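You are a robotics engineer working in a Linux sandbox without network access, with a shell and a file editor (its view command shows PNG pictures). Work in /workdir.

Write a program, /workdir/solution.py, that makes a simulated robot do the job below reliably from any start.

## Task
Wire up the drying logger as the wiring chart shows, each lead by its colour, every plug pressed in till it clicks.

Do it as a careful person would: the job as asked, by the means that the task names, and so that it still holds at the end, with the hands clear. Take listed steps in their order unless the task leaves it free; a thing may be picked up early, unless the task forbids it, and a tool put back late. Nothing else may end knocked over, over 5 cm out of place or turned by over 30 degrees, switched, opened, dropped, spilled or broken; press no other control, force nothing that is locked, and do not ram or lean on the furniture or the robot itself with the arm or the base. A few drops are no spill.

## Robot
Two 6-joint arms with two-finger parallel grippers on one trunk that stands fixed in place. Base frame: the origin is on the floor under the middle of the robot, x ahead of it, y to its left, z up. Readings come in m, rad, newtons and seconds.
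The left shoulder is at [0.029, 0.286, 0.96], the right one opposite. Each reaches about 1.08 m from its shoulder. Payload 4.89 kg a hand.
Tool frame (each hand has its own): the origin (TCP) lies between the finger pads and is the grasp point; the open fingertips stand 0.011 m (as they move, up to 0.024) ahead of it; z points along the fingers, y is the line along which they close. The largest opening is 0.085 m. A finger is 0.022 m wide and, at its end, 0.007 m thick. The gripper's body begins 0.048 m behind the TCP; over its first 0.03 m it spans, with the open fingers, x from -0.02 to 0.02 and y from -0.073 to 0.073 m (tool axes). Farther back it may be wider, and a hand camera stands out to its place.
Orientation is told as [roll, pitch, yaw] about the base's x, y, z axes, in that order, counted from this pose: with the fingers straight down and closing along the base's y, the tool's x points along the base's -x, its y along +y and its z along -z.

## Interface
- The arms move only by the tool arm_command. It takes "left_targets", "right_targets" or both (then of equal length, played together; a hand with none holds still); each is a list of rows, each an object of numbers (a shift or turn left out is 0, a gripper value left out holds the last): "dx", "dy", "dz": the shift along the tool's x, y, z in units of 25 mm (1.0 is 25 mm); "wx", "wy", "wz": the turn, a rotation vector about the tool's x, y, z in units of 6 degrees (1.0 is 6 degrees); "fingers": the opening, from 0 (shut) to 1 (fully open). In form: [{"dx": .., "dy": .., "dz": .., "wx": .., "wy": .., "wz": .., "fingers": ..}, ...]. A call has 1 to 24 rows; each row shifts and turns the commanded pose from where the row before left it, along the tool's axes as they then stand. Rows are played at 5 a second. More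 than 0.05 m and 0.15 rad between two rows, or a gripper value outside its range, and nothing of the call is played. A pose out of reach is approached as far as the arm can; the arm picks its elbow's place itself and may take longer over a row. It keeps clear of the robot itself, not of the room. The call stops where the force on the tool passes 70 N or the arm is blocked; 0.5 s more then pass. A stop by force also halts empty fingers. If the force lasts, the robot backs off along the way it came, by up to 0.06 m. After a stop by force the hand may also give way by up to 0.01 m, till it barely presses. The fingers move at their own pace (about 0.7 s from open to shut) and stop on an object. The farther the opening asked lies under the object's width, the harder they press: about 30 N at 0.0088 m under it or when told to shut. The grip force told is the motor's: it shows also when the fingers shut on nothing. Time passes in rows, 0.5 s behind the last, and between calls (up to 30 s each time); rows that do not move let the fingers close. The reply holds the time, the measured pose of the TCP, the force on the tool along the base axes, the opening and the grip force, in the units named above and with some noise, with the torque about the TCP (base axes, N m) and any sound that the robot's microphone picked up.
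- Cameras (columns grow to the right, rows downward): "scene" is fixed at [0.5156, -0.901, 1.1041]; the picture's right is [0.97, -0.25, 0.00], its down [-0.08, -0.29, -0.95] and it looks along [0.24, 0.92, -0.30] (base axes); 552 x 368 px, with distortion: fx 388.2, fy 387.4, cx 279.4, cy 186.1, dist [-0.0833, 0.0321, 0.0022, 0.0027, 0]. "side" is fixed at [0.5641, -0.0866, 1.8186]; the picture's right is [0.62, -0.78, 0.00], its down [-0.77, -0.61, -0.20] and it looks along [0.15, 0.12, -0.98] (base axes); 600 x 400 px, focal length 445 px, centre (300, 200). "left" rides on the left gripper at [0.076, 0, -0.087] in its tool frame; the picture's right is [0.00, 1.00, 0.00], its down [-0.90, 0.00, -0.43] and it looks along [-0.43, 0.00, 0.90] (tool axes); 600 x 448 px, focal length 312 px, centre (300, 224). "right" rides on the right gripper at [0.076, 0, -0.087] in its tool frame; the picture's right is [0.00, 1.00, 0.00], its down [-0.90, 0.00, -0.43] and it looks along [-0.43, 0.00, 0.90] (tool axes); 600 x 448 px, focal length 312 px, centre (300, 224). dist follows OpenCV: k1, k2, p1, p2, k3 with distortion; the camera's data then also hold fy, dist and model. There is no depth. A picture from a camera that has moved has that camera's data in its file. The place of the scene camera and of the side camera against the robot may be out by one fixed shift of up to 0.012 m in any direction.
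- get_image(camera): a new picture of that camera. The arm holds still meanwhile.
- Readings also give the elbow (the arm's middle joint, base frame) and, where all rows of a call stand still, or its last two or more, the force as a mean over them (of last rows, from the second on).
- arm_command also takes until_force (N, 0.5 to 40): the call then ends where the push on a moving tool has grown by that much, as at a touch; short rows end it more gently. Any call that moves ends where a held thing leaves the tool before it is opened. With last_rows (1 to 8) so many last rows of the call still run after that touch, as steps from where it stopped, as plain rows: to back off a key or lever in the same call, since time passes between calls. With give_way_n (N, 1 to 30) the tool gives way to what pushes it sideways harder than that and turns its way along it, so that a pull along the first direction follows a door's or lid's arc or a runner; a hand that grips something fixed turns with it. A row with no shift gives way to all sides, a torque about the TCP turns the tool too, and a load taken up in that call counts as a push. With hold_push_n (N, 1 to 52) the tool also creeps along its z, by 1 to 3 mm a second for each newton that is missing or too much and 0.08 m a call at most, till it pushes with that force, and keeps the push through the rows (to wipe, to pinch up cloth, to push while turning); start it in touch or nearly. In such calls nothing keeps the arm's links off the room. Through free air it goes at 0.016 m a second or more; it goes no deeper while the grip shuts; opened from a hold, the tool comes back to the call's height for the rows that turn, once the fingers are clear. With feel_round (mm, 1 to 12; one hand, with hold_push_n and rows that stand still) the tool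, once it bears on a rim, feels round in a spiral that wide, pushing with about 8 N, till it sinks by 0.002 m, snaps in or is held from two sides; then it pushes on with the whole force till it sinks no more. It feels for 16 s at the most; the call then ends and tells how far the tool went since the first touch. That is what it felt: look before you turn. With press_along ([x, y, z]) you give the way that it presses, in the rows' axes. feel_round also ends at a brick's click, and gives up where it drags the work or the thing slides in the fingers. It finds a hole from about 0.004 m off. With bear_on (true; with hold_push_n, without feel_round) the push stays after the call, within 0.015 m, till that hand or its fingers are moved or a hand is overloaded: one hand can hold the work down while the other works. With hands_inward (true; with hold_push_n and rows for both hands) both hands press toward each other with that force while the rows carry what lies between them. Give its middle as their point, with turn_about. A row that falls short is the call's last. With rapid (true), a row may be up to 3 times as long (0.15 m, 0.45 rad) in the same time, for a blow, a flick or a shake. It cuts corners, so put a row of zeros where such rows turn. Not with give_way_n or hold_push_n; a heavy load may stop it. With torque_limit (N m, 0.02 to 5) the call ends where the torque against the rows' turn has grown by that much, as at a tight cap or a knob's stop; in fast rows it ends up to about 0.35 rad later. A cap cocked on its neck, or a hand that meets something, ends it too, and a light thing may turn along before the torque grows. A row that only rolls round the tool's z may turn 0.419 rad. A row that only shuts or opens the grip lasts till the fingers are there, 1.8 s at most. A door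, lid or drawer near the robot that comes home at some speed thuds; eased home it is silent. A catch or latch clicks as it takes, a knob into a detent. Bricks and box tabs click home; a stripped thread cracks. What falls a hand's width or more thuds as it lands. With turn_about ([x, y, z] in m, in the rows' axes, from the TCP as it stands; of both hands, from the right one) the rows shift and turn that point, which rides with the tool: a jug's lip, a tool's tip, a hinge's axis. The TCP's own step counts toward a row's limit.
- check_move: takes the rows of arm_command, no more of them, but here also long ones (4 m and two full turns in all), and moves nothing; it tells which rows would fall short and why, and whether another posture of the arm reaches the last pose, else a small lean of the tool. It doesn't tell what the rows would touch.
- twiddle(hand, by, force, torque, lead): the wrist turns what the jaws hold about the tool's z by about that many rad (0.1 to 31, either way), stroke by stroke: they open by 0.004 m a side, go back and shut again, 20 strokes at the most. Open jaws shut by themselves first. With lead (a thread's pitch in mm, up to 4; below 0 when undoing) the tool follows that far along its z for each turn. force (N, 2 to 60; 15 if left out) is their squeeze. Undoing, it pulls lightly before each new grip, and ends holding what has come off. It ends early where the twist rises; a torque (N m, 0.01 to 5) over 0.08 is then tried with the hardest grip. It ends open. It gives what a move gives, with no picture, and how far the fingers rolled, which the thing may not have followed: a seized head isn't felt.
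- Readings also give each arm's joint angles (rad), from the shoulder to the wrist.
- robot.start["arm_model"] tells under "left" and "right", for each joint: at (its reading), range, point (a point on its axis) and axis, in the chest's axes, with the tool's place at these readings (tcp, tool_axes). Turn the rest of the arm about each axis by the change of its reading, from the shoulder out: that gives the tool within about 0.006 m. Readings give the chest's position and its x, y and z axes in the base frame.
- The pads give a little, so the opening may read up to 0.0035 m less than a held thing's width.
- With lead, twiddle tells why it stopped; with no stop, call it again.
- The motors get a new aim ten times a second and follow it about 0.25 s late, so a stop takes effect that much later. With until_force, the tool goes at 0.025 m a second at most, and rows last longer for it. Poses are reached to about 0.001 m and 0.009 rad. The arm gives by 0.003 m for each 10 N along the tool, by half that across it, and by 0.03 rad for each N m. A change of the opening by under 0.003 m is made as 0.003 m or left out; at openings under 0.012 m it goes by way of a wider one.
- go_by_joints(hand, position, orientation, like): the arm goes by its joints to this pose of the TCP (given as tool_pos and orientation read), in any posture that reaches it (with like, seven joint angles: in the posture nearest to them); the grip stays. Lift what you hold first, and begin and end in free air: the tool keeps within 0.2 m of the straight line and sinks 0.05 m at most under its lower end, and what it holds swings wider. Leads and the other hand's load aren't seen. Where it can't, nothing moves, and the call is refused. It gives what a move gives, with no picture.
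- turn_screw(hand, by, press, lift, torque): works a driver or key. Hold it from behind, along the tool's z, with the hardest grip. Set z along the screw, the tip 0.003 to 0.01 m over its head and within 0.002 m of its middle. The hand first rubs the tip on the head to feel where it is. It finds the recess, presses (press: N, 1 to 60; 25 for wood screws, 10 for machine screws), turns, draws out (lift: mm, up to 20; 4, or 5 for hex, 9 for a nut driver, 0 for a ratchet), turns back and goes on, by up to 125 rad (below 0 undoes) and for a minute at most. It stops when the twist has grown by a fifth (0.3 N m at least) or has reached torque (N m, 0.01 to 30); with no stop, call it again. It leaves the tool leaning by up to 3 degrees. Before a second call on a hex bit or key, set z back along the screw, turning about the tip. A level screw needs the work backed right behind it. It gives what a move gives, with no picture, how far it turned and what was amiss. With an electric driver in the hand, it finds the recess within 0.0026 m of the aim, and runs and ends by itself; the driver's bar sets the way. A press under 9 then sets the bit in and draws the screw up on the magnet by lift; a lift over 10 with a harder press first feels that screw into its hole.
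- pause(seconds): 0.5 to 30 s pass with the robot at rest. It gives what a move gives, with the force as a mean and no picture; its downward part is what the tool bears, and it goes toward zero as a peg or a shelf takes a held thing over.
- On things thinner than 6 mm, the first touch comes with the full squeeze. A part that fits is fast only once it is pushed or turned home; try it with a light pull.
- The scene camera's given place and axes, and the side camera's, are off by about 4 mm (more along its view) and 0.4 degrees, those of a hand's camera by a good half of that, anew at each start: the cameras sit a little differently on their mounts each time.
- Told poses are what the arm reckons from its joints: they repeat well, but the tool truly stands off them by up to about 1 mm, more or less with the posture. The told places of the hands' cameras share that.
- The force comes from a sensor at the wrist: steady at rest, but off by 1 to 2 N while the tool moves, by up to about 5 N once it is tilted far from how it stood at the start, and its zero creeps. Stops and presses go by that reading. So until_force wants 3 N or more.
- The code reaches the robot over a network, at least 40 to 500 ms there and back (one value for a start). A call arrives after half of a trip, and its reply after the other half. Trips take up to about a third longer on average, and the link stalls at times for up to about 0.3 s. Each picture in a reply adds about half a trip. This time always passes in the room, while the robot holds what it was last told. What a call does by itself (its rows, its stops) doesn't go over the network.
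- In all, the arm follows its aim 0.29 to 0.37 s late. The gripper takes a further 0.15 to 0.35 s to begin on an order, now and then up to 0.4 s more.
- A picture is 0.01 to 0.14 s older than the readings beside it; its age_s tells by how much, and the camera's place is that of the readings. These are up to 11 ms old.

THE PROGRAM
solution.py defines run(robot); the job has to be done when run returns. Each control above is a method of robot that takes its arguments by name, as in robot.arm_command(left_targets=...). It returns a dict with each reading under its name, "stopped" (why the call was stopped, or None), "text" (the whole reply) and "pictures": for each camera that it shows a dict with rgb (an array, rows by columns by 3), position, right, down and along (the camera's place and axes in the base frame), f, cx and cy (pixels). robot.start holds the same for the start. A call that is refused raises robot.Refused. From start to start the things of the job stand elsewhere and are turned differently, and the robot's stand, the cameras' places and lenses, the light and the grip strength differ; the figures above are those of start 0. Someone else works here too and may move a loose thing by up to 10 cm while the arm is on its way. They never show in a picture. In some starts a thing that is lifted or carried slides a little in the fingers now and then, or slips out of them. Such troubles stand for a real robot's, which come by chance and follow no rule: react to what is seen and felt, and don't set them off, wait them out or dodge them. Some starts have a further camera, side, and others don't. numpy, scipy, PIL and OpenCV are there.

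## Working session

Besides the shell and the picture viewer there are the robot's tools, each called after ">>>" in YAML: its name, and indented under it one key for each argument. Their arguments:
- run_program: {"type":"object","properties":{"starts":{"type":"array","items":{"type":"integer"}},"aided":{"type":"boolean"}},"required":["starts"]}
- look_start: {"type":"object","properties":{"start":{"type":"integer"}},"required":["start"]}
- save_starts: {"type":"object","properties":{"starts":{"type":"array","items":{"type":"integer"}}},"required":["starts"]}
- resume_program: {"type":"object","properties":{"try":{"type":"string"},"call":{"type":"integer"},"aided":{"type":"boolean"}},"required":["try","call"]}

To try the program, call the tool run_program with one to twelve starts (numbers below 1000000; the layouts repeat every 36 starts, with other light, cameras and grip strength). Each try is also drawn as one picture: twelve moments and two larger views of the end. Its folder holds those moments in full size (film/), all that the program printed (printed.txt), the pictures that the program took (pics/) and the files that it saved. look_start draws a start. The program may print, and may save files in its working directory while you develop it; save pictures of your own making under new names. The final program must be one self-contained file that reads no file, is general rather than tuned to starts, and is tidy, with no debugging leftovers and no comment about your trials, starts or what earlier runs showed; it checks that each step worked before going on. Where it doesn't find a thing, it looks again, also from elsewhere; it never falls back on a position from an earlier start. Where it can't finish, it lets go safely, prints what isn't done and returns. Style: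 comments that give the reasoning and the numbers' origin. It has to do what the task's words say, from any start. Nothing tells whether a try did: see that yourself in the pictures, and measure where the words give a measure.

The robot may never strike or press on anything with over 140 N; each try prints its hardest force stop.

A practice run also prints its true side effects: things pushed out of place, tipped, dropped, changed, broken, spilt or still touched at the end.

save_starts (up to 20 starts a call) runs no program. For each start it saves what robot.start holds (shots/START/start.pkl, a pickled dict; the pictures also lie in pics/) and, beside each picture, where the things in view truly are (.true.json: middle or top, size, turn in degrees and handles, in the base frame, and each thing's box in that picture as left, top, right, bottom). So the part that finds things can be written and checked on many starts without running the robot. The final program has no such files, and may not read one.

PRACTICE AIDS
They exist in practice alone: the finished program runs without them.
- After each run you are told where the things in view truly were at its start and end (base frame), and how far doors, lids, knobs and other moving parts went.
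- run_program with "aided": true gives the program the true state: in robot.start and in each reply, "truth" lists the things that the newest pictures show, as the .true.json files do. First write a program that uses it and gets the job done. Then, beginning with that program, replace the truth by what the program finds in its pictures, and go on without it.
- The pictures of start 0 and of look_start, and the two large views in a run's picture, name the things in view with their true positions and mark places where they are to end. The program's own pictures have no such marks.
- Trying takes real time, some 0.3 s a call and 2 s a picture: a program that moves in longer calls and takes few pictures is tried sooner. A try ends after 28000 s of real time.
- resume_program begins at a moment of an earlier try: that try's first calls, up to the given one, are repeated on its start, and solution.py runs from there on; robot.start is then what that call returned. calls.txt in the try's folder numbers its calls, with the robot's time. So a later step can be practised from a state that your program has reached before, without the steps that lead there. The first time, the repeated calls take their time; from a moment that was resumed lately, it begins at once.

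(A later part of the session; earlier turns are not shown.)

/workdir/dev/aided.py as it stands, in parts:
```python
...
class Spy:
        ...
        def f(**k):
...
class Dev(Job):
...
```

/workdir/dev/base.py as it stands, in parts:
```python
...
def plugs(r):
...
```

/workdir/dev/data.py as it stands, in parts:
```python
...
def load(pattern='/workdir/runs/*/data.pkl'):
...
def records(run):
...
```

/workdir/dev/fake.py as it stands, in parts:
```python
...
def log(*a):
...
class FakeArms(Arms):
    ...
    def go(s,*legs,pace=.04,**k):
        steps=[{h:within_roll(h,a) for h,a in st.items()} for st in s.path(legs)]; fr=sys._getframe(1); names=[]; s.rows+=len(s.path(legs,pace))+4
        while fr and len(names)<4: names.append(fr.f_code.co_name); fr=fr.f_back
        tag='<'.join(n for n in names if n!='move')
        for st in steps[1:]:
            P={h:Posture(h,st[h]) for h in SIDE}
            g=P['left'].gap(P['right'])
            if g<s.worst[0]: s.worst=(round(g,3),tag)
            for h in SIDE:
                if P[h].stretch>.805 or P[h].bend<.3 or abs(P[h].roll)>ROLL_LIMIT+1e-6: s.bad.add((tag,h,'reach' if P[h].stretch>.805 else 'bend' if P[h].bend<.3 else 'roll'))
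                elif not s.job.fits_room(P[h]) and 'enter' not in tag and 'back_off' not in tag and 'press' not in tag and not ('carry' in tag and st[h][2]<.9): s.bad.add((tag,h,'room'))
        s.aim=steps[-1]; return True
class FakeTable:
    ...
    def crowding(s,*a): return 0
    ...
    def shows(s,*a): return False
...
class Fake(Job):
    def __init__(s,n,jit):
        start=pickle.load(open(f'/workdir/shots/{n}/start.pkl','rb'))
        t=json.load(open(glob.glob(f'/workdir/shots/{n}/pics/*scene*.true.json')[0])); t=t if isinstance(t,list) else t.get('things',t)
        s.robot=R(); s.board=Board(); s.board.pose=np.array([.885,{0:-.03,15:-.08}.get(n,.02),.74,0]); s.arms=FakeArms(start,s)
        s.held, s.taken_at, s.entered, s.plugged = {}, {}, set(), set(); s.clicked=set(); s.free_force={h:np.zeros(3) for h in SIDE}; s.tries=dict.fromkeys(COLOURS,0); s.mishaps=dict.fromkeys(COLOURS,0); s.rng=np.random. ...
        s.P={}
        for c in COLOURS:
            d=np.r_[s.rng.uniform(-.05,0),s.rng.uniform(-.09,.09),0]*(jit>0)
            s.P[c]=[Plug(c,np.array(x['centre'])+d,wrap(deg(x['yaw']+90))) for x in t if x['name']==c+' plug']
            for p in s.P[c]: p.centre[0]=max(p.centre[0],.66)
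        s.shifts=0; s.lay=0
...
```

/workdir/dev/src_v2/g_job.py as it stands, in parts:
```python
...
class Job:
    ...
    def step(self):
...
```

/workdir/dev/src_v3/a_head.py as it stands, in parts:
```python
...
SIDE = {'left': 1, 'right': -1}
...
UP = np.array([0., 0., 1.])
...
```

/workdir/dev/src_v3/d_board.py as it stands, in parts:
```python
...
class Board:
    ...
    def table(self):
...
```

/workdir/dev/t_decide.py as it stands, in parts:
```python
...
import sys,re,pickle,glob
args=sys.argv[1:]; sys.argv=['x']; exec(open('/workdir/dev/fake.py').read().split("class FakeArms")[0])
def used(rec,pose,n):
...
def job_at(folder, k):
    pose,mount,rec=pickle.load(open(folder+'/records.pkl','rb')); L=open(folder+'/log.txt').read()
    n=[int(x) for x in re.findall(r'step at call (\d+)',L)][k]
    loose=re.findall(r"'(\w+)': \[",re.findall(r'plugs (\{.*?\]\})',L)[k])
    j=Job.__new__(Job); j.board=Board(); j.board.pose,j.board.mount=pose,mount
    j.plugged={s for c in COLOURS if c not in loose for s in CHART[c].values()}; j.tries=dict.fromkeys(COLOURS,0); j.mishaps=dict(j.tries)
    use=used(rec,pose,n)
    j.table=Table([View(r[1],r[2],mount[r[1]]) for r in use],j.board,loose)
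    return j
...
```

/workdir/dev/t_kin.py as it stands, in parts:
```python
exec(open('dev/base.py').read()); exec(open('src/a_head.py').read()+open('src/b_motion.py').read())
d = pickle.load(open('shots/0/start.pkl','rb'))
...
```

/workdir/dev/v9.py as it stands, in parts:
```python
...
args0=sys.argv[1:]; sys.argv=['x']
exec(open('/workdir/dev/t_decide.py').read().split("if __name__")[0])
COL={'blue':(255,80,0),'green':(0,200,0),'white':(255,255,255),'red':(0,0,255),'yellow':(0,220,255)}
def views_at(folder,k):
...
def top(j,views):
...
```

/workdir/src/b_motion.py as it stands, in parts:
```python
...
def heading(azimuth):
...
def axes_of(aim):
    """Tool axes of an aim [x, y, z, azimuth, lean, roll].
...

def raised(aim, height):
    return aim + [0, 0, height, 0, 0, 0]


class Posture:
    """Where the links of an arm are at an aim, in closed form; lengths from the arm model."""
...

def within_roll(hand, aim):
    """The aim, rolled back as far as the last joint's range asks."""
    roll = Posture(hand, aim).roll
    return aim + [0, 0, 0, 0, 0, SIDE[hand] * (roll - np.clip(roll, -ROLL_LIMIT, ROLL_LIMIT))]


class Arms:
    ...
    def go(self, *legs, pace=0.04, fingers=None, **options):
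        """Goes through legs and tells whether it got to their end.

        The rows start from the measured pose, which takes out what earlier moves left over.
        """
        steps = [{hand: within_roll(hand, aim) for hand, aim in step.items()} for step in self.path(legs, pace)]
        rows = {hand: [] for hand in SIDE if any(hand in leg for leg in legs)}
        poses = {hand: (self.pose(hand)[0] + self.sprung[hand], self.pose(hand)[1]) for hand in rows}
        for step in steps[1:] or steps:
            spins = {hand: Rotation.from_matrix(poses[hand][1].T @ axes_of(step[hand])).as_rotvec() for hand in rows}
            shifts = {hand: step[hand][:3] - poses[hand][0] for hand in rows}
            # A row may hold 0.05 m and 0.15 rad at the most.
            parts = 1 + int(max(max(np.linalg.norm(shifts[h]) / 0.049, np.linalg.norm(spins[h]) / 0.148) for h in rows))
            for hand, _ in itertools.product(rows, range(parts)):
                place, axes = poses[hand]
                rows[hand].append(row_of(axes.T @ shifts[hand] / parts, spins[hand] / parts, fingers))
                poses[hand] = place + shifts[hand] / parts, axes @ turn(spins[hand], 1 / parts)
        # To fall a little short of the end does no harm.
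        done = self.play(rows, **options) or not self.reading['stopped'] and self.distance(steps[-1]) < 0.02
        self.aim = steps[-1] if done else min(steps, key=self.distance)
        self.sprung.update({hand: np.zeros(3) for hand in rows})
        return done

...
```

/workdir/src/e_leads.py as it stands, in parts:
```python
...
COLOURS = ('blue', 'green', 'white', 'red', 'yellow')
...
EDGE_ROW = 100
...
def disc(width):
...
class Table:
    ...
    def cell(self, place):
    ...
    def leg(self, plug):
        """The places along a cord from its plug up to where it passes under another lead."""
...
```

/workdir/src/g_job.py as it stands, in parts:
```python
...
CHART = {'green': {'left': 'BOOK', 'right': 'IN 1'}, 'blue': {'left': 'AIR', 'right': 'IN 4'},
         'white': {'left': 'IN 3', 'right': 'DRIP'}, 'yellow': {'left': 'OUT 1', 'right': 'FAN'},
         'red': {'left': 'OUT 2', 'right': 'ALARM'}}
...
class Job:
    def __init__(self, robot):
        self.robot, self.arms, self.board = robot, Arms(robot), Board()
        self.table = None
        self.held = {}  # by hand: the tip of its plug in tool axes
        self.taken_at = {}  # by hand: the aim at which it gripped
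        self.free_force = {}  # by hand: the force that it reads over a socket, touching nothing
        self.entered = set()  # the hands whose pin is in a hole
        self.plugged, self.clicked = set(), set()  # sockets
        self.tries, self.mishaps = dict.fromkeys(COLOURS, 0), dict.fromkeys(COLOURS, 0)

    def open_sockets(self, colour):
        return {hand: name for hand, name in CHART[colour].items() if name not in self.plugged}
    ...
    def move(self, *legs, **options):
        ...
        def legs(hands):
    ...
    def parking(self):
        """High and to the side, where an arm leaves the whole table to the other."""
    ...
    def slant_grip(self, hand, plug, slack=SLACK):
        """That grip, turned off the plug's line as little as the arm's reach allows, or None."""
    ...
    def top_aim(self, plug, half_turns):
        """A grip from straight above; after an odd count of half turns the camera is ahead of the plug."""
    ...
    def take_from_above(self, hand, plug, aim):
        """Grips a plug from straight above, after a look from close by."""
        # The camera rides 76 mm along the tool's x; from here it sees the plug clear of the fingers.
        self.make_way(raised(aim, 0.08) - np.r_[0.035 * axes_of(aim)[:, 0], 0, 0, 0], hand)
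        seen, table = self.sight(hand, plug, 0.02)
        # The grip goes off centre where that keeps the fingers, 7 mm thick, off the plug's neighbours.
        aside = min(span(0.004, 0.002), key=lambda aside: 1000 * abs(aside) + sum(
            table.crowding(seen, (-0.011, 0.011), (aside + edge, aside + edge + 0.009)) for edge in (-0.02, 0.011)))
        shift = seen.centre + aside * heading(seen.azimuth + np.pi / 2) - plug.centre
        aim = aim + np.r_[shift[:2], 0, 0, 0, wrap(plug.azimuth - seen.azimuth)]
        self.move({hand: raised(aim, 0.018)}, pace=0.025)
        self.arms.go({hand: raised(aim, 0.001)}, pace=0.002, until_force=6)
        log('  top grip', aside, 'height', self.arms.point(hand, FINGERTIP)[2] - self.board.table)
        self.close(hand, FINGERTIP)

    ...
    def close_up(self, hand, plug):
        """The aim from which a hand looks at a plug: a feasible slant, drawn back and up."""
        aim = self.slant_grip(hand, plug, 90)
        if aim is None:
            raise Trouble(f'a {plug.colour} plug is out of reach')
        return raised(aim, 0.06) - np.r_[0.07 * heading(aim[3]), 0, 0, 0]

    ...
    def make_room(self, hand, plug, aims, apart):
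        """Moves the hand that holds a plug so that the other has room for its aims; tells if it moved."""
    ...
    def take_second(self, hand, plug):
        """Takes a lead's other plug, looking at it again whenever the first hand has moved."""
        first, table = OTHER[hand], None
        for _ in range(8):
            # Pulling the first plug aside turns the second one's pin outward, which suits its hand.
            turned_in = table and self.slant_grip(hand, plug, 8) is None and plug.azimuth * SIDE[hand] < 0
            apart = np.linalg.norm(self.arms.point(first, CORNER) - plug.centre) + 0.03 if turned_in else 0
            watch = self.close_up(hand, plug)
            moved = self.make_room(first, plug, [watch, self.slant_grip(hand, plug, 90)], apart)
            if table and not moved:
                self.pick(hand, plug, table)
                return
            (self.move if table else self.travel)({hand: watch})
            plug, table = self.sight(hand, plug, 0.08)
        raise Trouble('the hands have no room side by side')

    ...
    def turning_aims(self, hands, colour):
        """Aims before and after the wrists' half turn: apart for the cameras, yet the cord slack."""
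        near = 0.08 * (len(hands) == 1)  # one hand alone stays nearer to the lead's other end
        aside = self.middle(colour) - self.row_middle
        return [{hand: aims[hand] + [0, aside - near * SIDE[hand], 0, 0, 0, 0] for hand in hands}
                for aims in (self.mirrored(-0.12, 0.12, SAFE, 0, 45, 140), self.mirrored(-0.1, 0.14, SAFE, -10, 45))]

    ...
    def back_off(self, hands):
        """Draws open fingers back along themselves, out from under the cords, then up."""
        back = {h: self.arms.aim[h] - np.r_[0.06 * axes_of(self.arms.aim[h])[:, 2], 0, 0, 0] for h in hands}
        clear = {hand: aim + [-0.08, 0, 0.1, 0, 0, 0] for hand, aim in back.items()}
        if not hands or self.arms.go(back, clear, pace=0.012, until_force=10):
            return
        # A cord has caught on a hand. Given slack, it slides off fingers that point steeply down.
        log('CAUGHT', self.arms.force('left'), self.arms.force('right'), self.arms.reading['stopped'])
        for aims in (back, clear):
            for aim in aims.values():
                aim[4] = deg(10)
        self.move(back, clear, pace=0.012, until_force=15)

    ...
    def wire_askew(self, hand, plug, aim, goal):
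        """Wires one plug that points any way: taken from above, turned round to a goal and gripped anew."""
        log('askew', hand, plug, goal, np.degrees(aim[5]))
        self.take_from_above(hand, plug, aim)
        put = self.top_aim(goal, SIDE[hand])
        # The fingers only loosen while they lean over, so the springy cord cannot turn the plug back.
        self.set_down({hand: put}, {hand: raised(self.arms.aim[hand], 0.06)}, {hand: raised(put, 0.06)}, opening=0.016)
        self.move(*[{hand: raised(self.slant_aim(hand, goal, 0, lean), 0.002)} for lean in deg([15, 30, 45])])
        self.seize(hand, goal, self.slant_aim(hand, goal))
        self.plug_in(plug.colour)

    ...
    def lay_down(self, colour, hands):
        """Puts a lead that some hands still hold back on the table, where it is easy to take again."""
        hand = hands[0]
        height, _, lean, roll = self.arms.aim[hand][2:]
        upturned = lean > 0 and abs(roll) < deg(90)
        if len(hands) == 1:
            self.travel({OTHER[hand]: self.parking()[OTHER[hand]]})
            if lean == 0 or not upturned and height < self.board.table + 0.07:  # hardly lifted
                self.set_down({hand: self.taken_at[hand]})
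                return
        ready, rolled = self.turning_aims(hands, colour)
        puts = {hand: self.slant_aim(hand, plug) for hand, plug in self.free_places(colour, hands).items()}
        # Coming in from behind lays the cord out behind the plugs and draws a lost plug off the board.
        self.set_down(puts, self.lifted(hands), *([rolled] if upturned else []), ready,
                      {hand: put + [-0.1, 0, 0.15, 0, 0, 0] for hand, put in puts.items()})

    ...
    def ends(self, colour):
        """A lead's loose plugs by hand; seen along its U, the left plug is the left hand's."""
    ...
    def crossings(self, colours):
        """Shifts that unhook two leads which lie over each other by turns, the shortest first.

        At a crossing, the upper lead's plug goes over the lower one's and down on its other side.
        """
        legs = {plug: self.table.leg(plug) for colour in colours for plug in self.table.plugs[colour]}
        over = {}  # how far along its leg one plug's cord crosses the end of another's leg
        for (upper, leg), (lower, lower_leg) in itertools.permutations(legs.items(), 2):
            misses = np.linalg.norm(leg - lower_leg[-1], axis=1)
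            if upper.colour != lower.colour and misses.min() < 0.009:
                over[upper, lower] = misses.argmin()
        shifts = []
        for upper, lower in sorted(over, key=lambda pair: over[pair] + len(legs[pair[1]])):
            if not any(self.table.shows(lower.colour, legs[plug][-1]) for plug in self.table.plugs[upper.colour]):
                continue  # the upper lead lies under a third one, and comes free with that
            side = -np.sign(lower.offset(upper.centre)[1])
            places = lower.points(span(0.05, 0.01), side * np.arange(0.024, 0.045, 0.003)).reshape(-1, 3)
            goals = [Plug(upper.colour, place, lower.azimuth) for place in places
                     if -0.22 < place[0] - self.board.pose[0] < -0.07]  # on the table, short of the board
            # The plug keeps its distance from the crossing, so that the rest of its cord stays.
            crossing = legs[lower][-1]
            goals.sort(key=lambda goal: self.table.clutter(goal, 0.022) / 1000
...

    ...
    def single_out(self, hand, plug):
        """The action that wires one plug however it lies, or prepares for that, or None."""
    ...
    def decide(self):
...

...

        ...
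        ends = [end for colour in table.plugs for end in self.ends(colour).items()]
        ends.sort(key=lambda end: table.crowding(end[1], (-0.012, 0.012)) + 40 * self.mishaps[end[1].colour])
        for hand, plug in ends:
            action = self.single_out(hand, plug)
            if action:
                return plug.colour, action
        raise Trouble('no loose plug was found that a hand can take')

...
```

View /workdir/v/o.png

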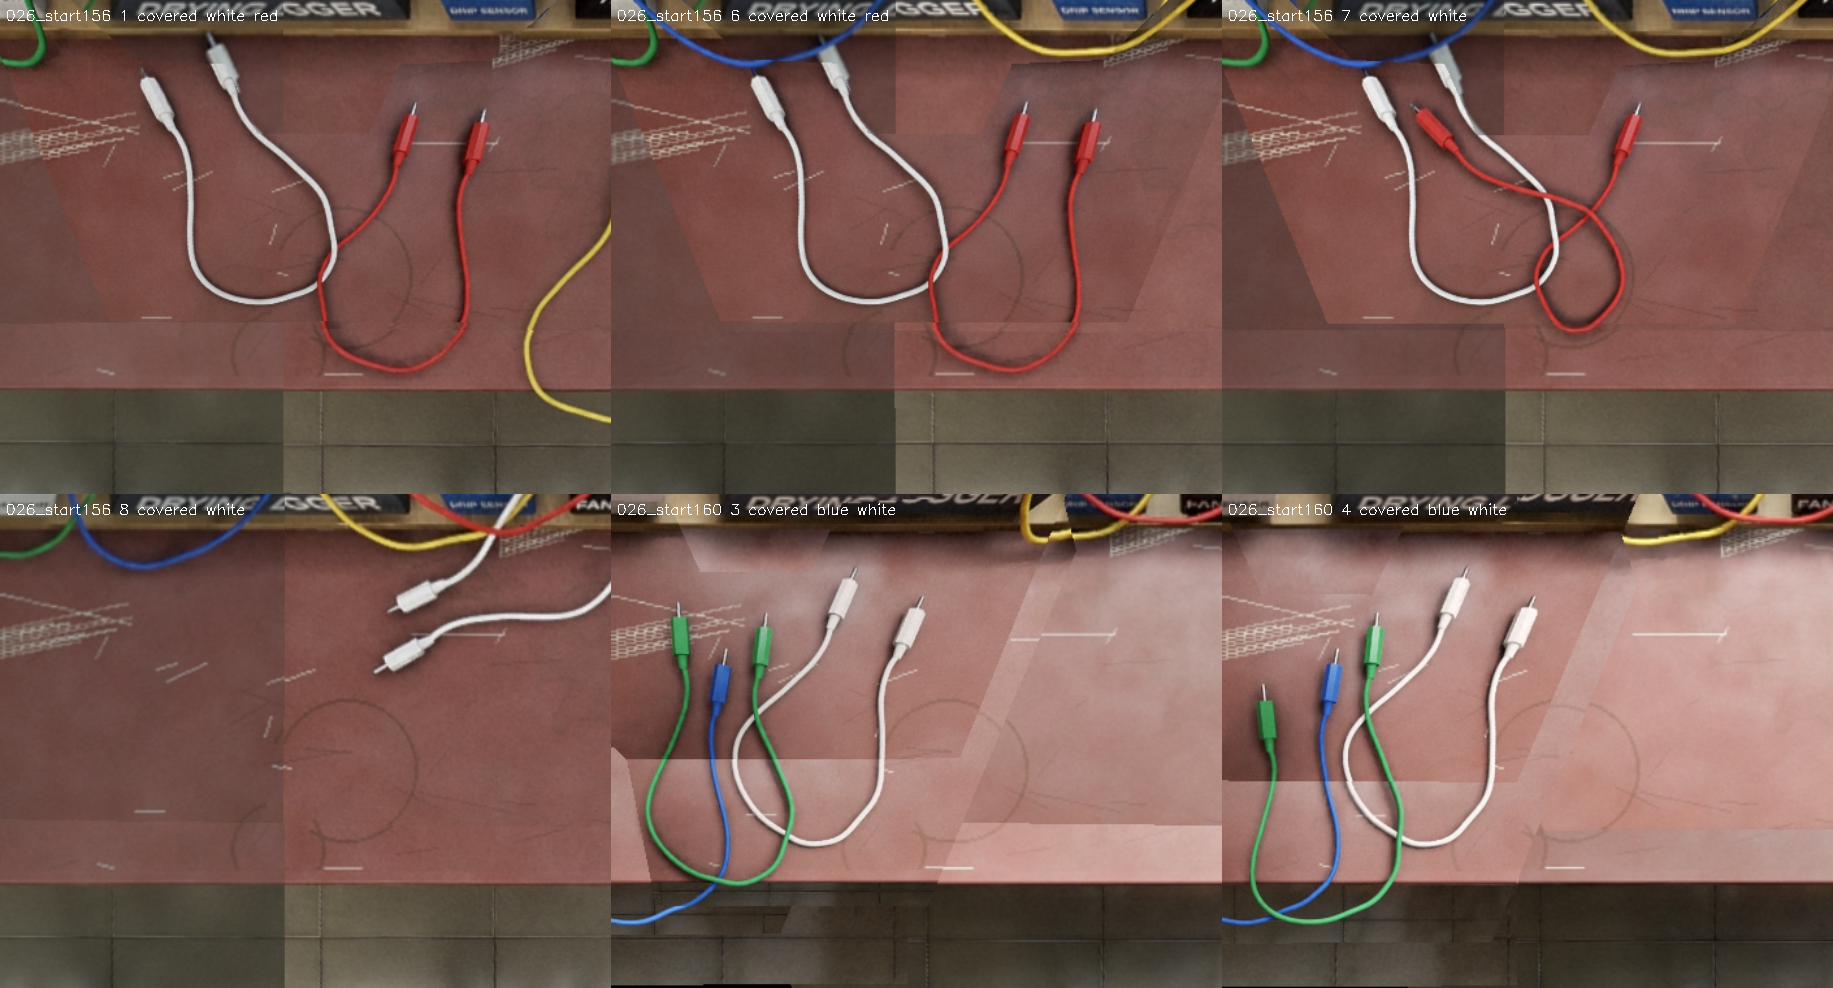

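```bash
cd /workdir && cat > /tmp/q.py <<'E'
import sys; sys.argv=['x']
exec(open('/workdir/dev/v9.py').read().split("rows=[]")[0])
j=job_at('/workdir/runs/026_start161',21); vs=views_at('/workdir/runs/026_start161',21)
print([(p,round(p.level,2),round(p.score,2)) for p in j.table.plugs['white']])
img=np.ascontiguousarray(top(j,vs)[::-1,::-1]); m=cv2.cvtColor(np.uint8(np.clip(j.table.maps['white'][:380]*200,0,255))[::-1,::-1],cv2.COLOR_GRAY2BGR)
cv2.imwrite('/workdir/v/o.png',np.vstack([img,m]))
E
python /tmp/q.py
```

```text
[(w(0.802,-0.055)@148, np.float32(1.04), np.float32(0.9)), (w(0.811,0.526)@78, np.float32(0.47), np.float32(0.3))]
```

View /workdir/v/o.png

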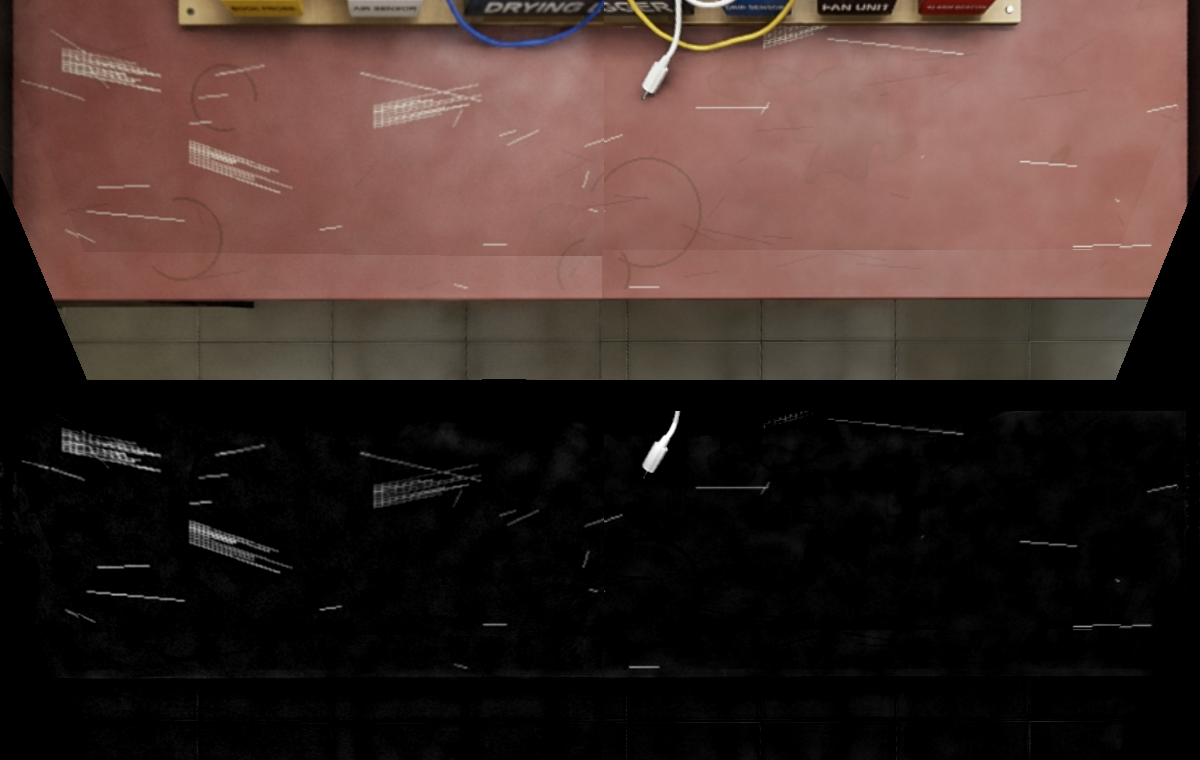

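```bash
cd /workdir && cat > dev/t_white.py <<'E'
import sys; sys.argv=['x']
exec(open('/workdir/dev/v9.py').read().split("rows=[]")[0])
from multiprocessing import Pool
def one(f):
    j=job_at(f,0); t=j.table; out=f[-8:]
    for c in COLOURS: out+=' '+c[0]+' '+','.join('%.2f'%p.level for p in t.plugs[c])
    # white: what is not joined to a plug is a scratch
    parts,n=ndimage.label(cv2.dilate(t.masks['white'],disc(13))); real=np.isin(parts,[parts[t.cell(p.centre)] for p in t.plugs['white']])
    op=cv2.morphologyEx(t.shares['white'],cv2.MORPH_OPEN,disc(3)); 
    on=np.zeros_like(real); on[EDGE_ROW+5:]=True
    cord=cv2.erode(t.masks['white'],disc(3)).astype(bool)&real&on
    false=(t.masks['white']>0)&~real&on
    th=cv2.morphologyEx(t.maps['white'],cv2.MORPH_OPEN,disc(7))
    out+=' | cord p5 %.2f p25 %.2f | false n %d n>.5 %d n>.6 %d max %.2f thick %.2f'%(*np.percentile(op[cord],[5,25]),false.sum(),(op[false]>.5).sum(),(op[false]>.6).sum(),op[false].max(initial=0),th[~real&on].max())
    return out
fs=sorted(glob.glob('/workdir/runs/026_*'))
with Pool(6) as p: print('\n'.join(p.map(one,fs)))
E
python dev/t_white.py; cat runs/0{19,2}*/log.txt 2>/dev/null | grep -o 'sight [a-z]* w.*score [0-9./]*' | sed 's/.*\///' | sort -n | head -8 | tr '\n' ' '
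```

```text
start149 b 0.76,0.73 g 0.68,0.66 w 1.32,1.22 r 0.66,0.72 y 1.14,1.11 | cord p5 0.93 p25 1.02 | false n 519 n>.5 285 n>.6 132 max 1.21 thick 0.23
start156 b 0.86,0.79 g 0.73,0.57 w 1.53,1.31 r 0.77,0.75 y 0.92,0.89 | cord p5 0.90 p25 1.02 | false n 741 n>.5 258 n>.6 82 max 1.00 thick 0.43
start159 b 0.88,0.81 g 0.71,0.65 w 1.77,1.78 r 0.85,0.79 y 1.08,1.06 | cord p5 0.70 p25 0.78 | false n 268 n>.5 148 n>.6 85 max 1.05 thick 0.40
start160 b 0.63,0.51 g 0.35,0.35 w 0.72,0.48 r 0.52,0.50 y 0.41,0.44 | cord p5 0.81 p25 1.08 | false n 5209 n>.5 3853 n>.6 2609 max 1.69 thick 0.55
start161 b 0.77,0.68 g 0.39,0.57 w 1.04,1.01 r 0.57,0.56 y 0.62,0.52 | cord p5 0.86 p25 1.05 | false n 1476 n>.5 844 n>.6 379 max 1.12 thick 0.52
start162 b 0.72,0.59 g 0.37,0.39 w 0.96,0.78 r 0.44,0.43 y 0.43,0.38 | cord p5 0.85 p25 1.08 | false n 1524 n>.5 849 n>.6 470 max 0.90 thick 0.42
start163 b 0.88,0.55 g 0.56,0.48 w 0.99,0.99 r 0.62,0.59 y 0.73,0.72 | cord p5 0.88 p25 1.05 | false n 2164 n>.5 1260 n>.6 666 max 1.60 thick 0.52
start175 b 0.89,0.91 g 0.69,0.64 w 1.89,1.93 r 1.00,0.95 y 1.25,1.13 | cord p5 0.80 p25 0.90 | false n 111 n>.5 70 n>.6 47 max 0.85 thick 0.21
start176 b 0.84,0.84 g 0.64,0.62 w 1.61,1.54 r 0.83,0.68 y 1.17,1.13 | cord p5 0.75 p25 0.82 | false n 334 n>.5 20 n>.6 0 max 0.58 thick 0.51
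start177 b 0.99,0.95 g 0.60,0.63 w 1.00,0.88 r 0.73,0.70 y 0.92,0.76 | cord p5 0.91 p25 1.18 | false n 1434 n>.5 936 n>.6 649 max 2.10 thick 0.27
start178 b 0.91,0.87 g 0.61,0.50 w 1.61,1.22 r 0.76,0.61 y 0.89,0.72 | cord p5 0.92 p25 1.05 | false n 1170 n>.5 653 n>.6 311 max 1.32 thick 0.49
start179 b 0.68,0.59 g 0.45,0.44 w 0.77,0.62 r 0.54,0.49 y 0.59,0.57 | cord p5 0.50 p25 0.99 | false n 3005 n>.5 1893 n>.6 1292 max 1.40 thick 0.36
0.43 0.52 0.56 0.56 0.66 0.70 0.71 0.72 
```

```bash
cd /workdir && rm -rf dev/src_v4 && cp -r src dev/src_v4 && python - <<'E'
def sub(path, old, new, count=1):
    s=open(path).read(); assert s.count(old)>=1, (path, old); open(path,'w').write(s.replace(old,new) if count==0 else s.replace(old,new,count))
b='src/b_motion.py'; g='src/g_job.py'
sub(b,'''def raised(aim, height):
    return aim + [0, 0, height, 0, 0, 0]
''','''def moved(aim, shift):
    return aim + np.r_[shift, 0, 0, 0]


def raised(aim, height):
    return moved(aim, height * UP)
''')
sub(b,'''def within_roll(hand, aim):
    """The aim, rolled back as far as the last joint's range asks."""
    roll = Posture(hand, aim).roll
    return''','''def within_reach(hand, aim):
    """The aim, drawn toward the robot and rolled back as far as the arm's length and its last joint ask."""
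    for _ in range(4):
        aim = moved(aim, [min(0.81 - Posture(hand, aim).stretch, 0), 0, 0])
    roll = Posture(hand, aim).roll
    return''')
sub(b,'within_roll(hand, aim) for','within_reach(hand, aim) for')
sub('dev/fake.py','within_roll','within_reach',0)
sub('dev/fake.py','>.805','>.812',0)
sub(g,"raised(aim, 0.08) - np.r_[0.035 * axes_of(aim)[:, 0], 0, 0, 0]","moved(aim, 0.08 * UP - 0.035 * axes_of(aim)[:, 0])")
sub(g,"return raised(aim, 0.06) - np.r_[0.07 * heading(aim[3]), 0, 0, 0]","return moved(aim, 0.06 * UP - 0.07 * heading(aim[3]))")
sub(g,"{h: self.arms.aim[h] - np.r_[0.06 * axes_of(self.arms.aim[h])[:, 2], 0, 0, 0] for h in hands}","{hand: moved(self.arms.aim[hand], -0.06 * self.arms.pose(hand)[1][:, 2]) for hand in hands}")
sub(g,"aim + [-0.08, 0, 0.1, 0, 0, 0]","moved(aim, [-0.08, 0, 0.1])")
sub(g,"put + [-0.1, 0, 0.15, 0, 0, 0]","moved(put, [-0.1, 0, 0.15])")
sub(g,"aims[hand] + [0, aside - near * SIDE[hand], 0, 0, 0, 0]","moved(aims[hand], [0, aside - near * SIDE[hand], 0])")
sub(g,'''            moved = self.make_room(first, plug, [watch, self.slant_grip(hand, plug, 90)], apart)
            if table and not moved:''','''            disturbed = self.make_room(first, plug, [watch, self.slant_grip(hand, plug, 90)], apart)
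            if table and not disturbed:''')
sub(g,'''        self.move({hand: raised(aim, 0.018)}, pace=0.025)
        self.arms.go({hand: raised(aim, 0.001)}, pace=0.002, until_force=6)
        log('  top grip', aside,''','''        # Fingertips that stay 5 mm over the table pass over a neighbouring cord and leave it behind.
        height = 0.005 if table.crowding(seen, (-0.011, 0.011)) > 5 else 0.002
        self.move({hand: raised(aim, 0.018)}, pace=0.025)
        self.arms.go({hand: raised(aim, height)}, pace=0.002, until_force=6)
        log('  top grip', aside, height,''')
sub(g,'''        put = self.top_aim(goal, SIDE[hand])
        # The fingers only loosen while they lean over, so the springy cord cannot turn the plug back.
''','''        # The fingers only loosen while they lean over, so the springy cord cannot turn the plug back.
        # It does push the plug some 5 mm ahead.
        put = moved(self.top_aim(goal, SIDE[hand]), -0.006 * heading(goal.azimuth))
''')
s=open(g).read()
old=s[s.index("        legs = {plug: self.table.leg(plug)"):s.index("            side = -np.sign(lower.offset")]
new='''        legs = {plug: self.table.leg(plug) for colour in colours for plug in self.table.plugs[colour]}
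        over = {}  # how far along its leg one plug's cord crosses the end of its neighbour's leg
        for pair in itertools.permutations(colours, 2):
            upper, lower = min(itertools.product(*(self.table.plugs[colour] for colour in pair)),
                               key=lambda plugs: np.linalg.norm(plugs[0].centre - plugs[1].centre))
            misses = np.linalg.norm(legs[upper] - legs[lower][-1], axis=1)
            if misses.min() < 0.009:
                over[upper, lower] = misses.argmin()
        shifts = []
        for upper, lower in sorted(over, key=lambda pair: over[pair] + len(legs[pair[1]])):
            if not any(self.table.shows(lower.colour, legs[plug][-1]) for plug in self.table.plugs[upper.colour]):
                continue  # the upper lead lies under a third one, and comes free with that
'''
sub(g,old,new)
sub(g,'''        ends.sort(key=lambda end: table.crowding(end[1], (-0.012, 0.012)) + 40 * self.mishaps[end[1].colour])
        for hand, plug in ends:
            action = self.single_out(hand, plug)
            if action:
''','''        ends.sort(key=lambda end: table.crowding(end[1], (-0.012, 0.012)) + 80 * (end[1].colour in covered)
                  + 60 * self.singled.count((end[0], end[1].colour)))
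        for hand, plug in ends:
            action = self.single_out(hand, plug)
            if action:
                self.singled.append((hand, plug.colour))
''')
sub(g,'''        self.tries, self.mishaps = dict.fromkeys(COLOURS, 0), dict.fromkeys(COLOURS, 0)
''','''        self.tries, self.mishaps = dict.fromkeys(COLOURS, 0), dict.fromkeys(COLOURS, 0)
        self.singled = []  # hand and colour of the plugs that were tried on their own
''')
sub('dev/fake.py',"s.clicked=set();","s.clicked=set(); s.singled=[];")
sub('dev/t_decide.py',"j.mishaps=dict(j.tries)","j.mishaps=dict(j.tries); j.singled=[]")
E
cat > dev/resume.py <<'E'
"""Writes dev/x_res.py to go on from a logged step. usage: folder step [rounds]"""
import sys,re,pickle
f,k=sys.argv[1],int(sys.argv[2]); rounds=int(sys.argv[3]) if len(sys.argv)>3 else 40
pose,mount,rec=pickle.load(open(f'/workdir/runs/{f}/records.pkl','rb')); L=open(f'/workdir/runs/{f}/log.txt').read()
n=[int(x) for x in re.findall(r'step at call (\d+)',L)][k]
loose=re.findall(r"'(\w+)': \[",re.findall(r'plugs (\{.*?\]\})',L)[k])
open('/workdir/dev/x_res.py','w').write(f'''
ROUNDS = {rounds}
def _survey(j):
    j.board.pose = np.array({pose.tolist()}); j.board.mount = {{h: np.array(m) for h, m in { {h:m.tolist() for h,m in mount.items()} }.items()}}
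    j.plugged = {{s for c in COLOURS if c not in {loose} for s in CHART[c].values()}}; j.clicked = set(j.plugged)
    for h in SIDE:
        if abs(j.arms.pose(h)[1][2, 2]) < .99: j.arms.aim[h] = j.parking()[h]
Dev.survey = _survey
''')
print('call',n,'loose',loose)
E
python dev/fake.py 0; python dev/t_decide.py '026_start156:1,6' '026_start161:3,4' '026_start160:1' '026_start149:0,1,2,3' '026_start162:0,1,2,3,4' '026_start179:0,1,2,3' '026_start176:0,1,2,3' '026_start163:0,1,2' | cut -c1-250; grep -H '^shift' runs/026_start{149,162,179,176,163}/log.txt; python dev/resume.py 026_start161 5; dev/build.sh dev/x_res.py
```

```text
29 wired 10 shifts 1 lay 0 gap (np.float64(0.009), 'seize<pick<take_second')
[   0.722 1517.278]
('travel<make_way<take_first', 'left', 'room') 4
('take_from_above<shift<shift', 'left', 'room') 1
('pick<take_first<wire<do', 'left', 'room') 1
('travel<do<<module>', 'left', 'room') 1
('seize<pick<take_first<wire', 'left', 'room') 1
('set_down<shift<shift<do', 'left', 'room') 1
('seize<pick<take_first', 'left', 'room') 1
('travel<make_way<take_from_above', 'left', 'room') 1
('pick<take_first<wire', 'left', 'room') 1
('set_down<shift<shift', 'left', 'room') 1
('make_room<take_second<wire', 'left', 'room') 1
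('take_from_above<shift<shift<do', 'left', 'room') 1
('travel<overview<do', 'left', 'room') 1
start156 1 covered ['w', 'r'] hooks [(w(0.829,0.049)@22, w(0.815,-0.134)@-18)] shift w(0.829,0.049)@22 w(0.815,-0.134)@-18
start156 6 covered ['w', 'r'] hooks [(w(0.828,0.048)@22, w(0.807,-0.128)@-18)] shift w(0.828,0.048)@22 w(0.807,-0.128)@-18
start161 3 covered ['g', 'w', 'r'] hooks [(r(0.753,-0.091)@0, r(0.723,-0.005)@14)] shift r(0.753,-0.091)@0 r(0.723,-0.005)@14
start161 4 covered ['g', 'w', 'r'] hooks [(g(0.804,0.087)@8, g(0.809,0.012)@8)] shift g(0.804,0.087)@8 g(0.809,0.012)@8
start160 1 covered ['b', 'g', 'w', 'r'] hooks [(b(0.738,0.262)@28, b(0.733,0.135)@6)] shift b(0.738,0.262)@28 b(0.733,0.135)@6
start149 0 covered ['g', 'w'] hooks [(w(0.781,0.024)@-16, w(0.750,0.092)@6)] wire {'left': r(0.763,-0.093)@-20, 'right': r(0.745,-0.144)@-16}
start149 1 covered ['g', 'w'] hooks [(w(0.783,0.023)@-18, w(0.752,0.093)@4)] wire {'right': b(0.711,0.283)@10, 'left': b(0.704,0.337)@6}
start149 2 covered ['g', 'w'] hooks [(w(0.781,0.024)@-18, w(0.752,0.093)@4)] shift y(0.773,-0.298)@32 y(0.725,-0.258)@-28
start149 3 covered ['g', 'w'] hooks [(w(0.781,0.024)@-16, w(0.751,0.094)@4)] wire {'left': y(0.730,-0.259)@0, 'right': y(0.800,-0.344)@-6}
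start162 0 covered ['g', 'w', 'r'] hooks [(w(0.770,-0.028)@34, w(0.770,-0.134)@26)] wire {'right': b(0.739,0.264)@-14, 'left': b(0.762,0.329)@-6}
start162 1 covered ['w', 'r'] hooks [(w(0.770,-0.028)@34, w(0.770,-0.135)@26)] wire {'left': y(0.741,-0.292)@-20, 'right': y(0.727,-0.345)@-16}
start162 2 covered ['w', 'r'] hooks [(w(0.770,-0.027)@36, w(0.770,-0.134)@26)] shift g(0.772,0.198)@-20 g(0.785,0.278)@25
start162 3 covered ['w', 'r'] hooks [(w(0.770,-0.027)@34, w(0.771,-0.134)@26)] wire {'right': g(0.754,0.145)@-22, 'left': g(0.785,0.277)@20}
start162 4 covered ['w', 'r'] hooks [(w(0.770,-0.028)@34, w(0.770,-0.134)@26)] shift w(0.770,-0.028)@34 w(0.770,-0.134)@26
start179 0 covered ['b', 'g'] hooks [(g(0.799,0.203)@18, g(0.757,0.248)@34)] wire {'right': w(0.808,-0.016)@0, 'left': w(0.807,0.040)@2}
start179 1 covered ['b', 'g'] hooks [(g(0.800,0.204)@18, g(0.759,0.248)@32)] shift g(0.800,0.204)@18 g(0.759,0.248)@32
start179 2 covered ['g'] hooks [] wire {'right': b(0.814,0.254)@34, 'left': b(0.781,0.300)@38}
start179 3 covered [] hooks [] wire {'right': g(0.822,0.149)@16, 'left': g(0.759,0.248)@36}
start176 0 covered ['r', 'y'] hooks [(r(0.783,-0.189)@34, r(0.757,-0.286)@-16)] wire {'left': w(0.809,0.040)@20, 'right': w(0.827,-0.010)@22}
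start176 1 covered ['r', 'y'] hooks [(r(0.782,-0.190)@34, r(0.757,-0.286)@-16)] wire {'right': b(0.737,0.262)@14, 'left': b(0.723,0.316)@14}
start176 2 covered ['r', 'y'] hooks [(r(0.783,-0.189)@36, r(0.757,-0.286)@-16)] shift g(0.789,0.140)@34 g(0.785,0.120)@-11
start176 3 covered ['r', 'y'] hooks [(r(0.782,-0.190)@34, r(0.757,-0.286)@-16)] wire {'right': g(0.787,0.120)@12, 'left': g(0.756,0.186)@30}
start163 0 covered ['w', 'r', 'y'] hooks [(r(0.759,-0.130)@28, r(0.739,-0.304)@-28)] wire {'right': g(0.809,0.107)@-4, 'left': g(0.813,0.162)@-2}
start163 1 covered ['r', 'y'] hooks [(r(0.760,-0.129)@28, r(0.739,-0.302)@-30)] wire {'right': b(0.732,0.284)@-18, 'left': b(0.745,0.340)@-16}
start163 2 covered ['w', 'r', 'y'] hooks [(r(0.760,-0.129)@28, r(0.738,-0.304)@-28)] shift r(0.760,-0.129)@28 r(0.738,-0.304)@-28
runs/026_start149/log.txt:shift right y(0.7732,-0.2982)@32 -> y(0.7252,-0.2582)@-28
runs/026_start149/log.txt:shift left w(0.7802,0.0238)@-18 -> w(0.7511,0.0938)@4
runs/026_start162/log.txt:shift left g(0.7723,0.1977)@-20 -> g(0.7848,0.2777)@25
runs/026_start162/log.txt:shift right w(0.7698,-0.0278)@34 -> w(0.7700,-0.1343)@26
runs/026_start162/log.txt:shift right r(0.8188,-0.1398)@26 -> r(0.7848,-0.2198)@-34
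runs/026_start179/log.txt:shift left g(0.8002,0.2036)@18 -> g(0.7585,0.2479)@32
runs/026_start179/log.txt:shift right y(0.7917,-0.3244)@0 -> y(0.7447,-0.2844)@0
runs/026_start176/log.txt:shift left g(0.7886,0.1397)@34 -> g(0.7851,0.1197)@-11
runs/026_start176/log.txt:shift right r(0.7811,-0.1898)@36 -> r(0.7571,-0.2865)@-16
runs/026_start163/log.txt:shift right r(0.7596,-0.1291)@28 -> r(0.7383,-0.3040)@-28
call 187 loose ['green', 'white', 'red']
1348 solution.py
```

>>> resume_program:
  try: "026_start161"
  call: 187

```text
start 161: the program ran to its end; ended at 776 s after 183 calls; force stops 0; side effects: none; picture: runs/027_start161/film.png
truly, at the start (base frame, m): green lead middle [0.689, 0.09, 0.743]; green plug middle [0.795, 0.142, 0.746], turned -78.0 degrees; green plug middle [0.806, 0.088, 0.746], turned -80.0 degrees; blue lead middle [0.669, 0.369, 0.743]; blue plug middle [0.786, 0.385, 0.746], turned -96.0 degrees; blue plug middle [0.78, 0.329, 0.746], turned -96.0 degrees; white lead middle [0.656, -0.017, 0.745]; white plug middle [0.758, 0.029, 0.746], turned -83.0 degrees; white plug middle [0.779, -0.023, 0.746], turned -77.0 degrees; yellow lead middle [0.659, -0.265, 0.743]; yellow plug middle [0.777, -0.256, 0.746], turned -99.0 degrees; yellow plug middle [0.768, -0.311, 0.746], turned -99.0 degrees; red lead middle [0.639, -0.11, 0.743]; red plug middle [0.755, -0.091, 0.746], turned -92.0 degrees; red plug middle [0.752, -0.146, 0.746], turned -95.0 degrees
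truly, at the end (base frame, m): green lead middle [0.86, 0.221, 0.797]; green plug middle [0.885, 0.33, 0.797], turned 81.0 degrees; green plug middle [0.885, 0.115, 0.801], turned 104.0 degrees; blue lead middle [0.86, 0.1, 0.794]; blue plug middle [0.885, 0.215, 0.797], turned 82.0 degrees; blue plug middle [0.885, 0.001, 0.801], turned 104.0 degrees; white lead middle [0.855, -0.06, 0.797]; white plug middle [0.885, 0.039, 0.801], turned 76.0 degrees; white plug middle [0.885, -0.16, 0.797], turned 100.0 degrees; yellow lead middle [0.861, -0.134, 0.793]; yellow plug middle [0.885, -0.037, 0.801], turned 81.0 degrees; yellow plug middle [0.885, -0.255, 0.797], turned 102.0 degrees; red lead middle [0.864, -0.212, 0.811]; red plug middle [0.885, -0.075, 0.801], turned 81.0 degrees; red plug middle [0.885, -0.35, 0.797], turned 100.0 degrees
All ten plugs clicked home.
```

```bash
cd /workdir; grep -v ' push \| bear \|ring \| rock' runs/027_start161/log.txt | cut -c1-330 | head -70
```

```text
--- step at call 11, clock 419.5
plugs {'green': [g(0.7955,0.1417)@14, g(0.8100,0.0122)@-8], 'white': [w(0.7560,0.0287)@8, w(0.7775,-0.0233)@12], 'red': [r(0.7230,-0.0063)@22, r(0.7505,-0.1468)@-10]} covered ['green', 'red'] faults {'white': {'r': 0.0, 'l': 1.3}}
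shift left w(0.7560,0.0287)@8 -> w(0.7450,0.0487)@8
   [13] sight left w(0.7555,0.0287)@8 crowd 42 score 0.81/1.10 err
  top grip -0.002 0.005 height 0.0050417971244981485
  grip 0.0128 43.9
--- step at call 28, clock 452.5
plugs {'green': [g(0.8100,0.0157)@-8, g(0.7865,0.1407)@-160], 'white': [w(0.7785,-0.0218)@12, w(0.7490,0.0497)@10], 'red': [r(0.7240,-0.0063)@22, r(0.7500,-0.1468)@-10]} covered ['green', 'red'] faults {'white': {'r': 0.0, 'l': 0.0}}
   [31] sight right w(0.7772,-0.0231)@12 crowd 0 score 0.91/0.92 err
pick right w(0.7772,-0.0231)@12 off 0 floor 0.2
  grip 0.0128 44.1
make room right [ 0.   -0.05  0.    0.31  0.    0.35]
   [40] sight left w(0.7461,0.0477)@20 crowd 0 score 0.84/0.84 err
pick left w(0.7461,0.0477)@20 off 0 floor 0.4
  grip 0.0128 43.2
--- step at call 78, clock 557.0
plugs {'green': [g(0.8105,0.0157)@-8, g(0.7945,0.1407)@12], 'red': [r(0.7240,-0.0068)@22, r(0.7515,-0.1453)@-4]} covered [] faults {'green': {'r': 0.0, 'l': 0.0}, 'red': {'l': 1.7, 'r': 0.0}}
   [81] sight right g(0.8089,0.0172)@-6 crowd 0 score 0.80/0.53 err
pick right g(0.8089,0.0172)@-6 off 0 floor 0.3
  grip 0.0128 43.5
make room right [ 0.   -0.01  0.    0.63  0.    0.35]
   [90] sight left g(0.7939,0.1407)@20 crowd 0 score 0.91/0.48 err
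pick left g(0.7939,0.1407)@20 off 0 floor 0.4
  grip 0.0128 43.6
--- step at call 128, clock 660.2
plugs {'red': [r(0.7515,-0.1453)@-4, r(0.7235,-0.0068)@22]} covered [] faults {'red': {'l': 0.0, 'r': 0.0}}
   [131] sight left r(0.7227,-0.0056)@22 crowd 0 score 0.92/0.61 err
pick left r(0.7227,-0.0056)@22 off 0 floor 0.2
  grip 0.0128 43.5
make room left [-0.    0.01  0.01 -0.65  0.    0.  ]
   [140] sight right r(0.7496,-0.1438)@-18 crowd 0 score 0.91/0.63 err
make room left [ 0.    0.01 -0.   -0.26  0.   -0.7 ]
   [143] sight right r(0.7495,-0.1437)@-20 crowd 0 score 0.93/0.64 err
pick right r(0.7495,-0.1437)@-20 off 0 floor 0.4
  grip 0.0128 43.9
plugged 10 10 {'blue': 0, 'green': 1, 'white': 2, 'red': 1, 'yellow': 0} 775.7
```

```bash
cd /workdir && cat > /tmp/q.py <<'E'
import sys; sys.argv=['x']
exec(open('/workdir/dev/v9.py').read().split("rows=[]")[0])
f='/workdir/runs/027_start161'
j=job_at(f,1); vs=views_at(f,1)
print(len(vs),[(p,round(p.level,2),round(p.score,2)) for p in j.table.plugs['green']])
img=np.ascontiguousarray(top(j,vs)[::-1,::-1]); m=cv2.cvtColor(np.uint8(np.clip(j.table.maps['green'][:380]*400,0,255))[::-1,::-1],cv2.COLOR_GRAY2BGR)
out=np.hstack([img[20:200,420:640],m[20:200,420:640]])
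cv2.imwrite('/workdir/v/o.png',cv2.resize(out,None,fx=3,fy=3))
E
python /tmp/q.py
```

```text
5 [(g(0.810,0.016)@-8, np.float32(0.41), np.float32(0.39)), (g(0.786,0.141)@-160, np.float32(0.46), np.float32(0.25))]
```

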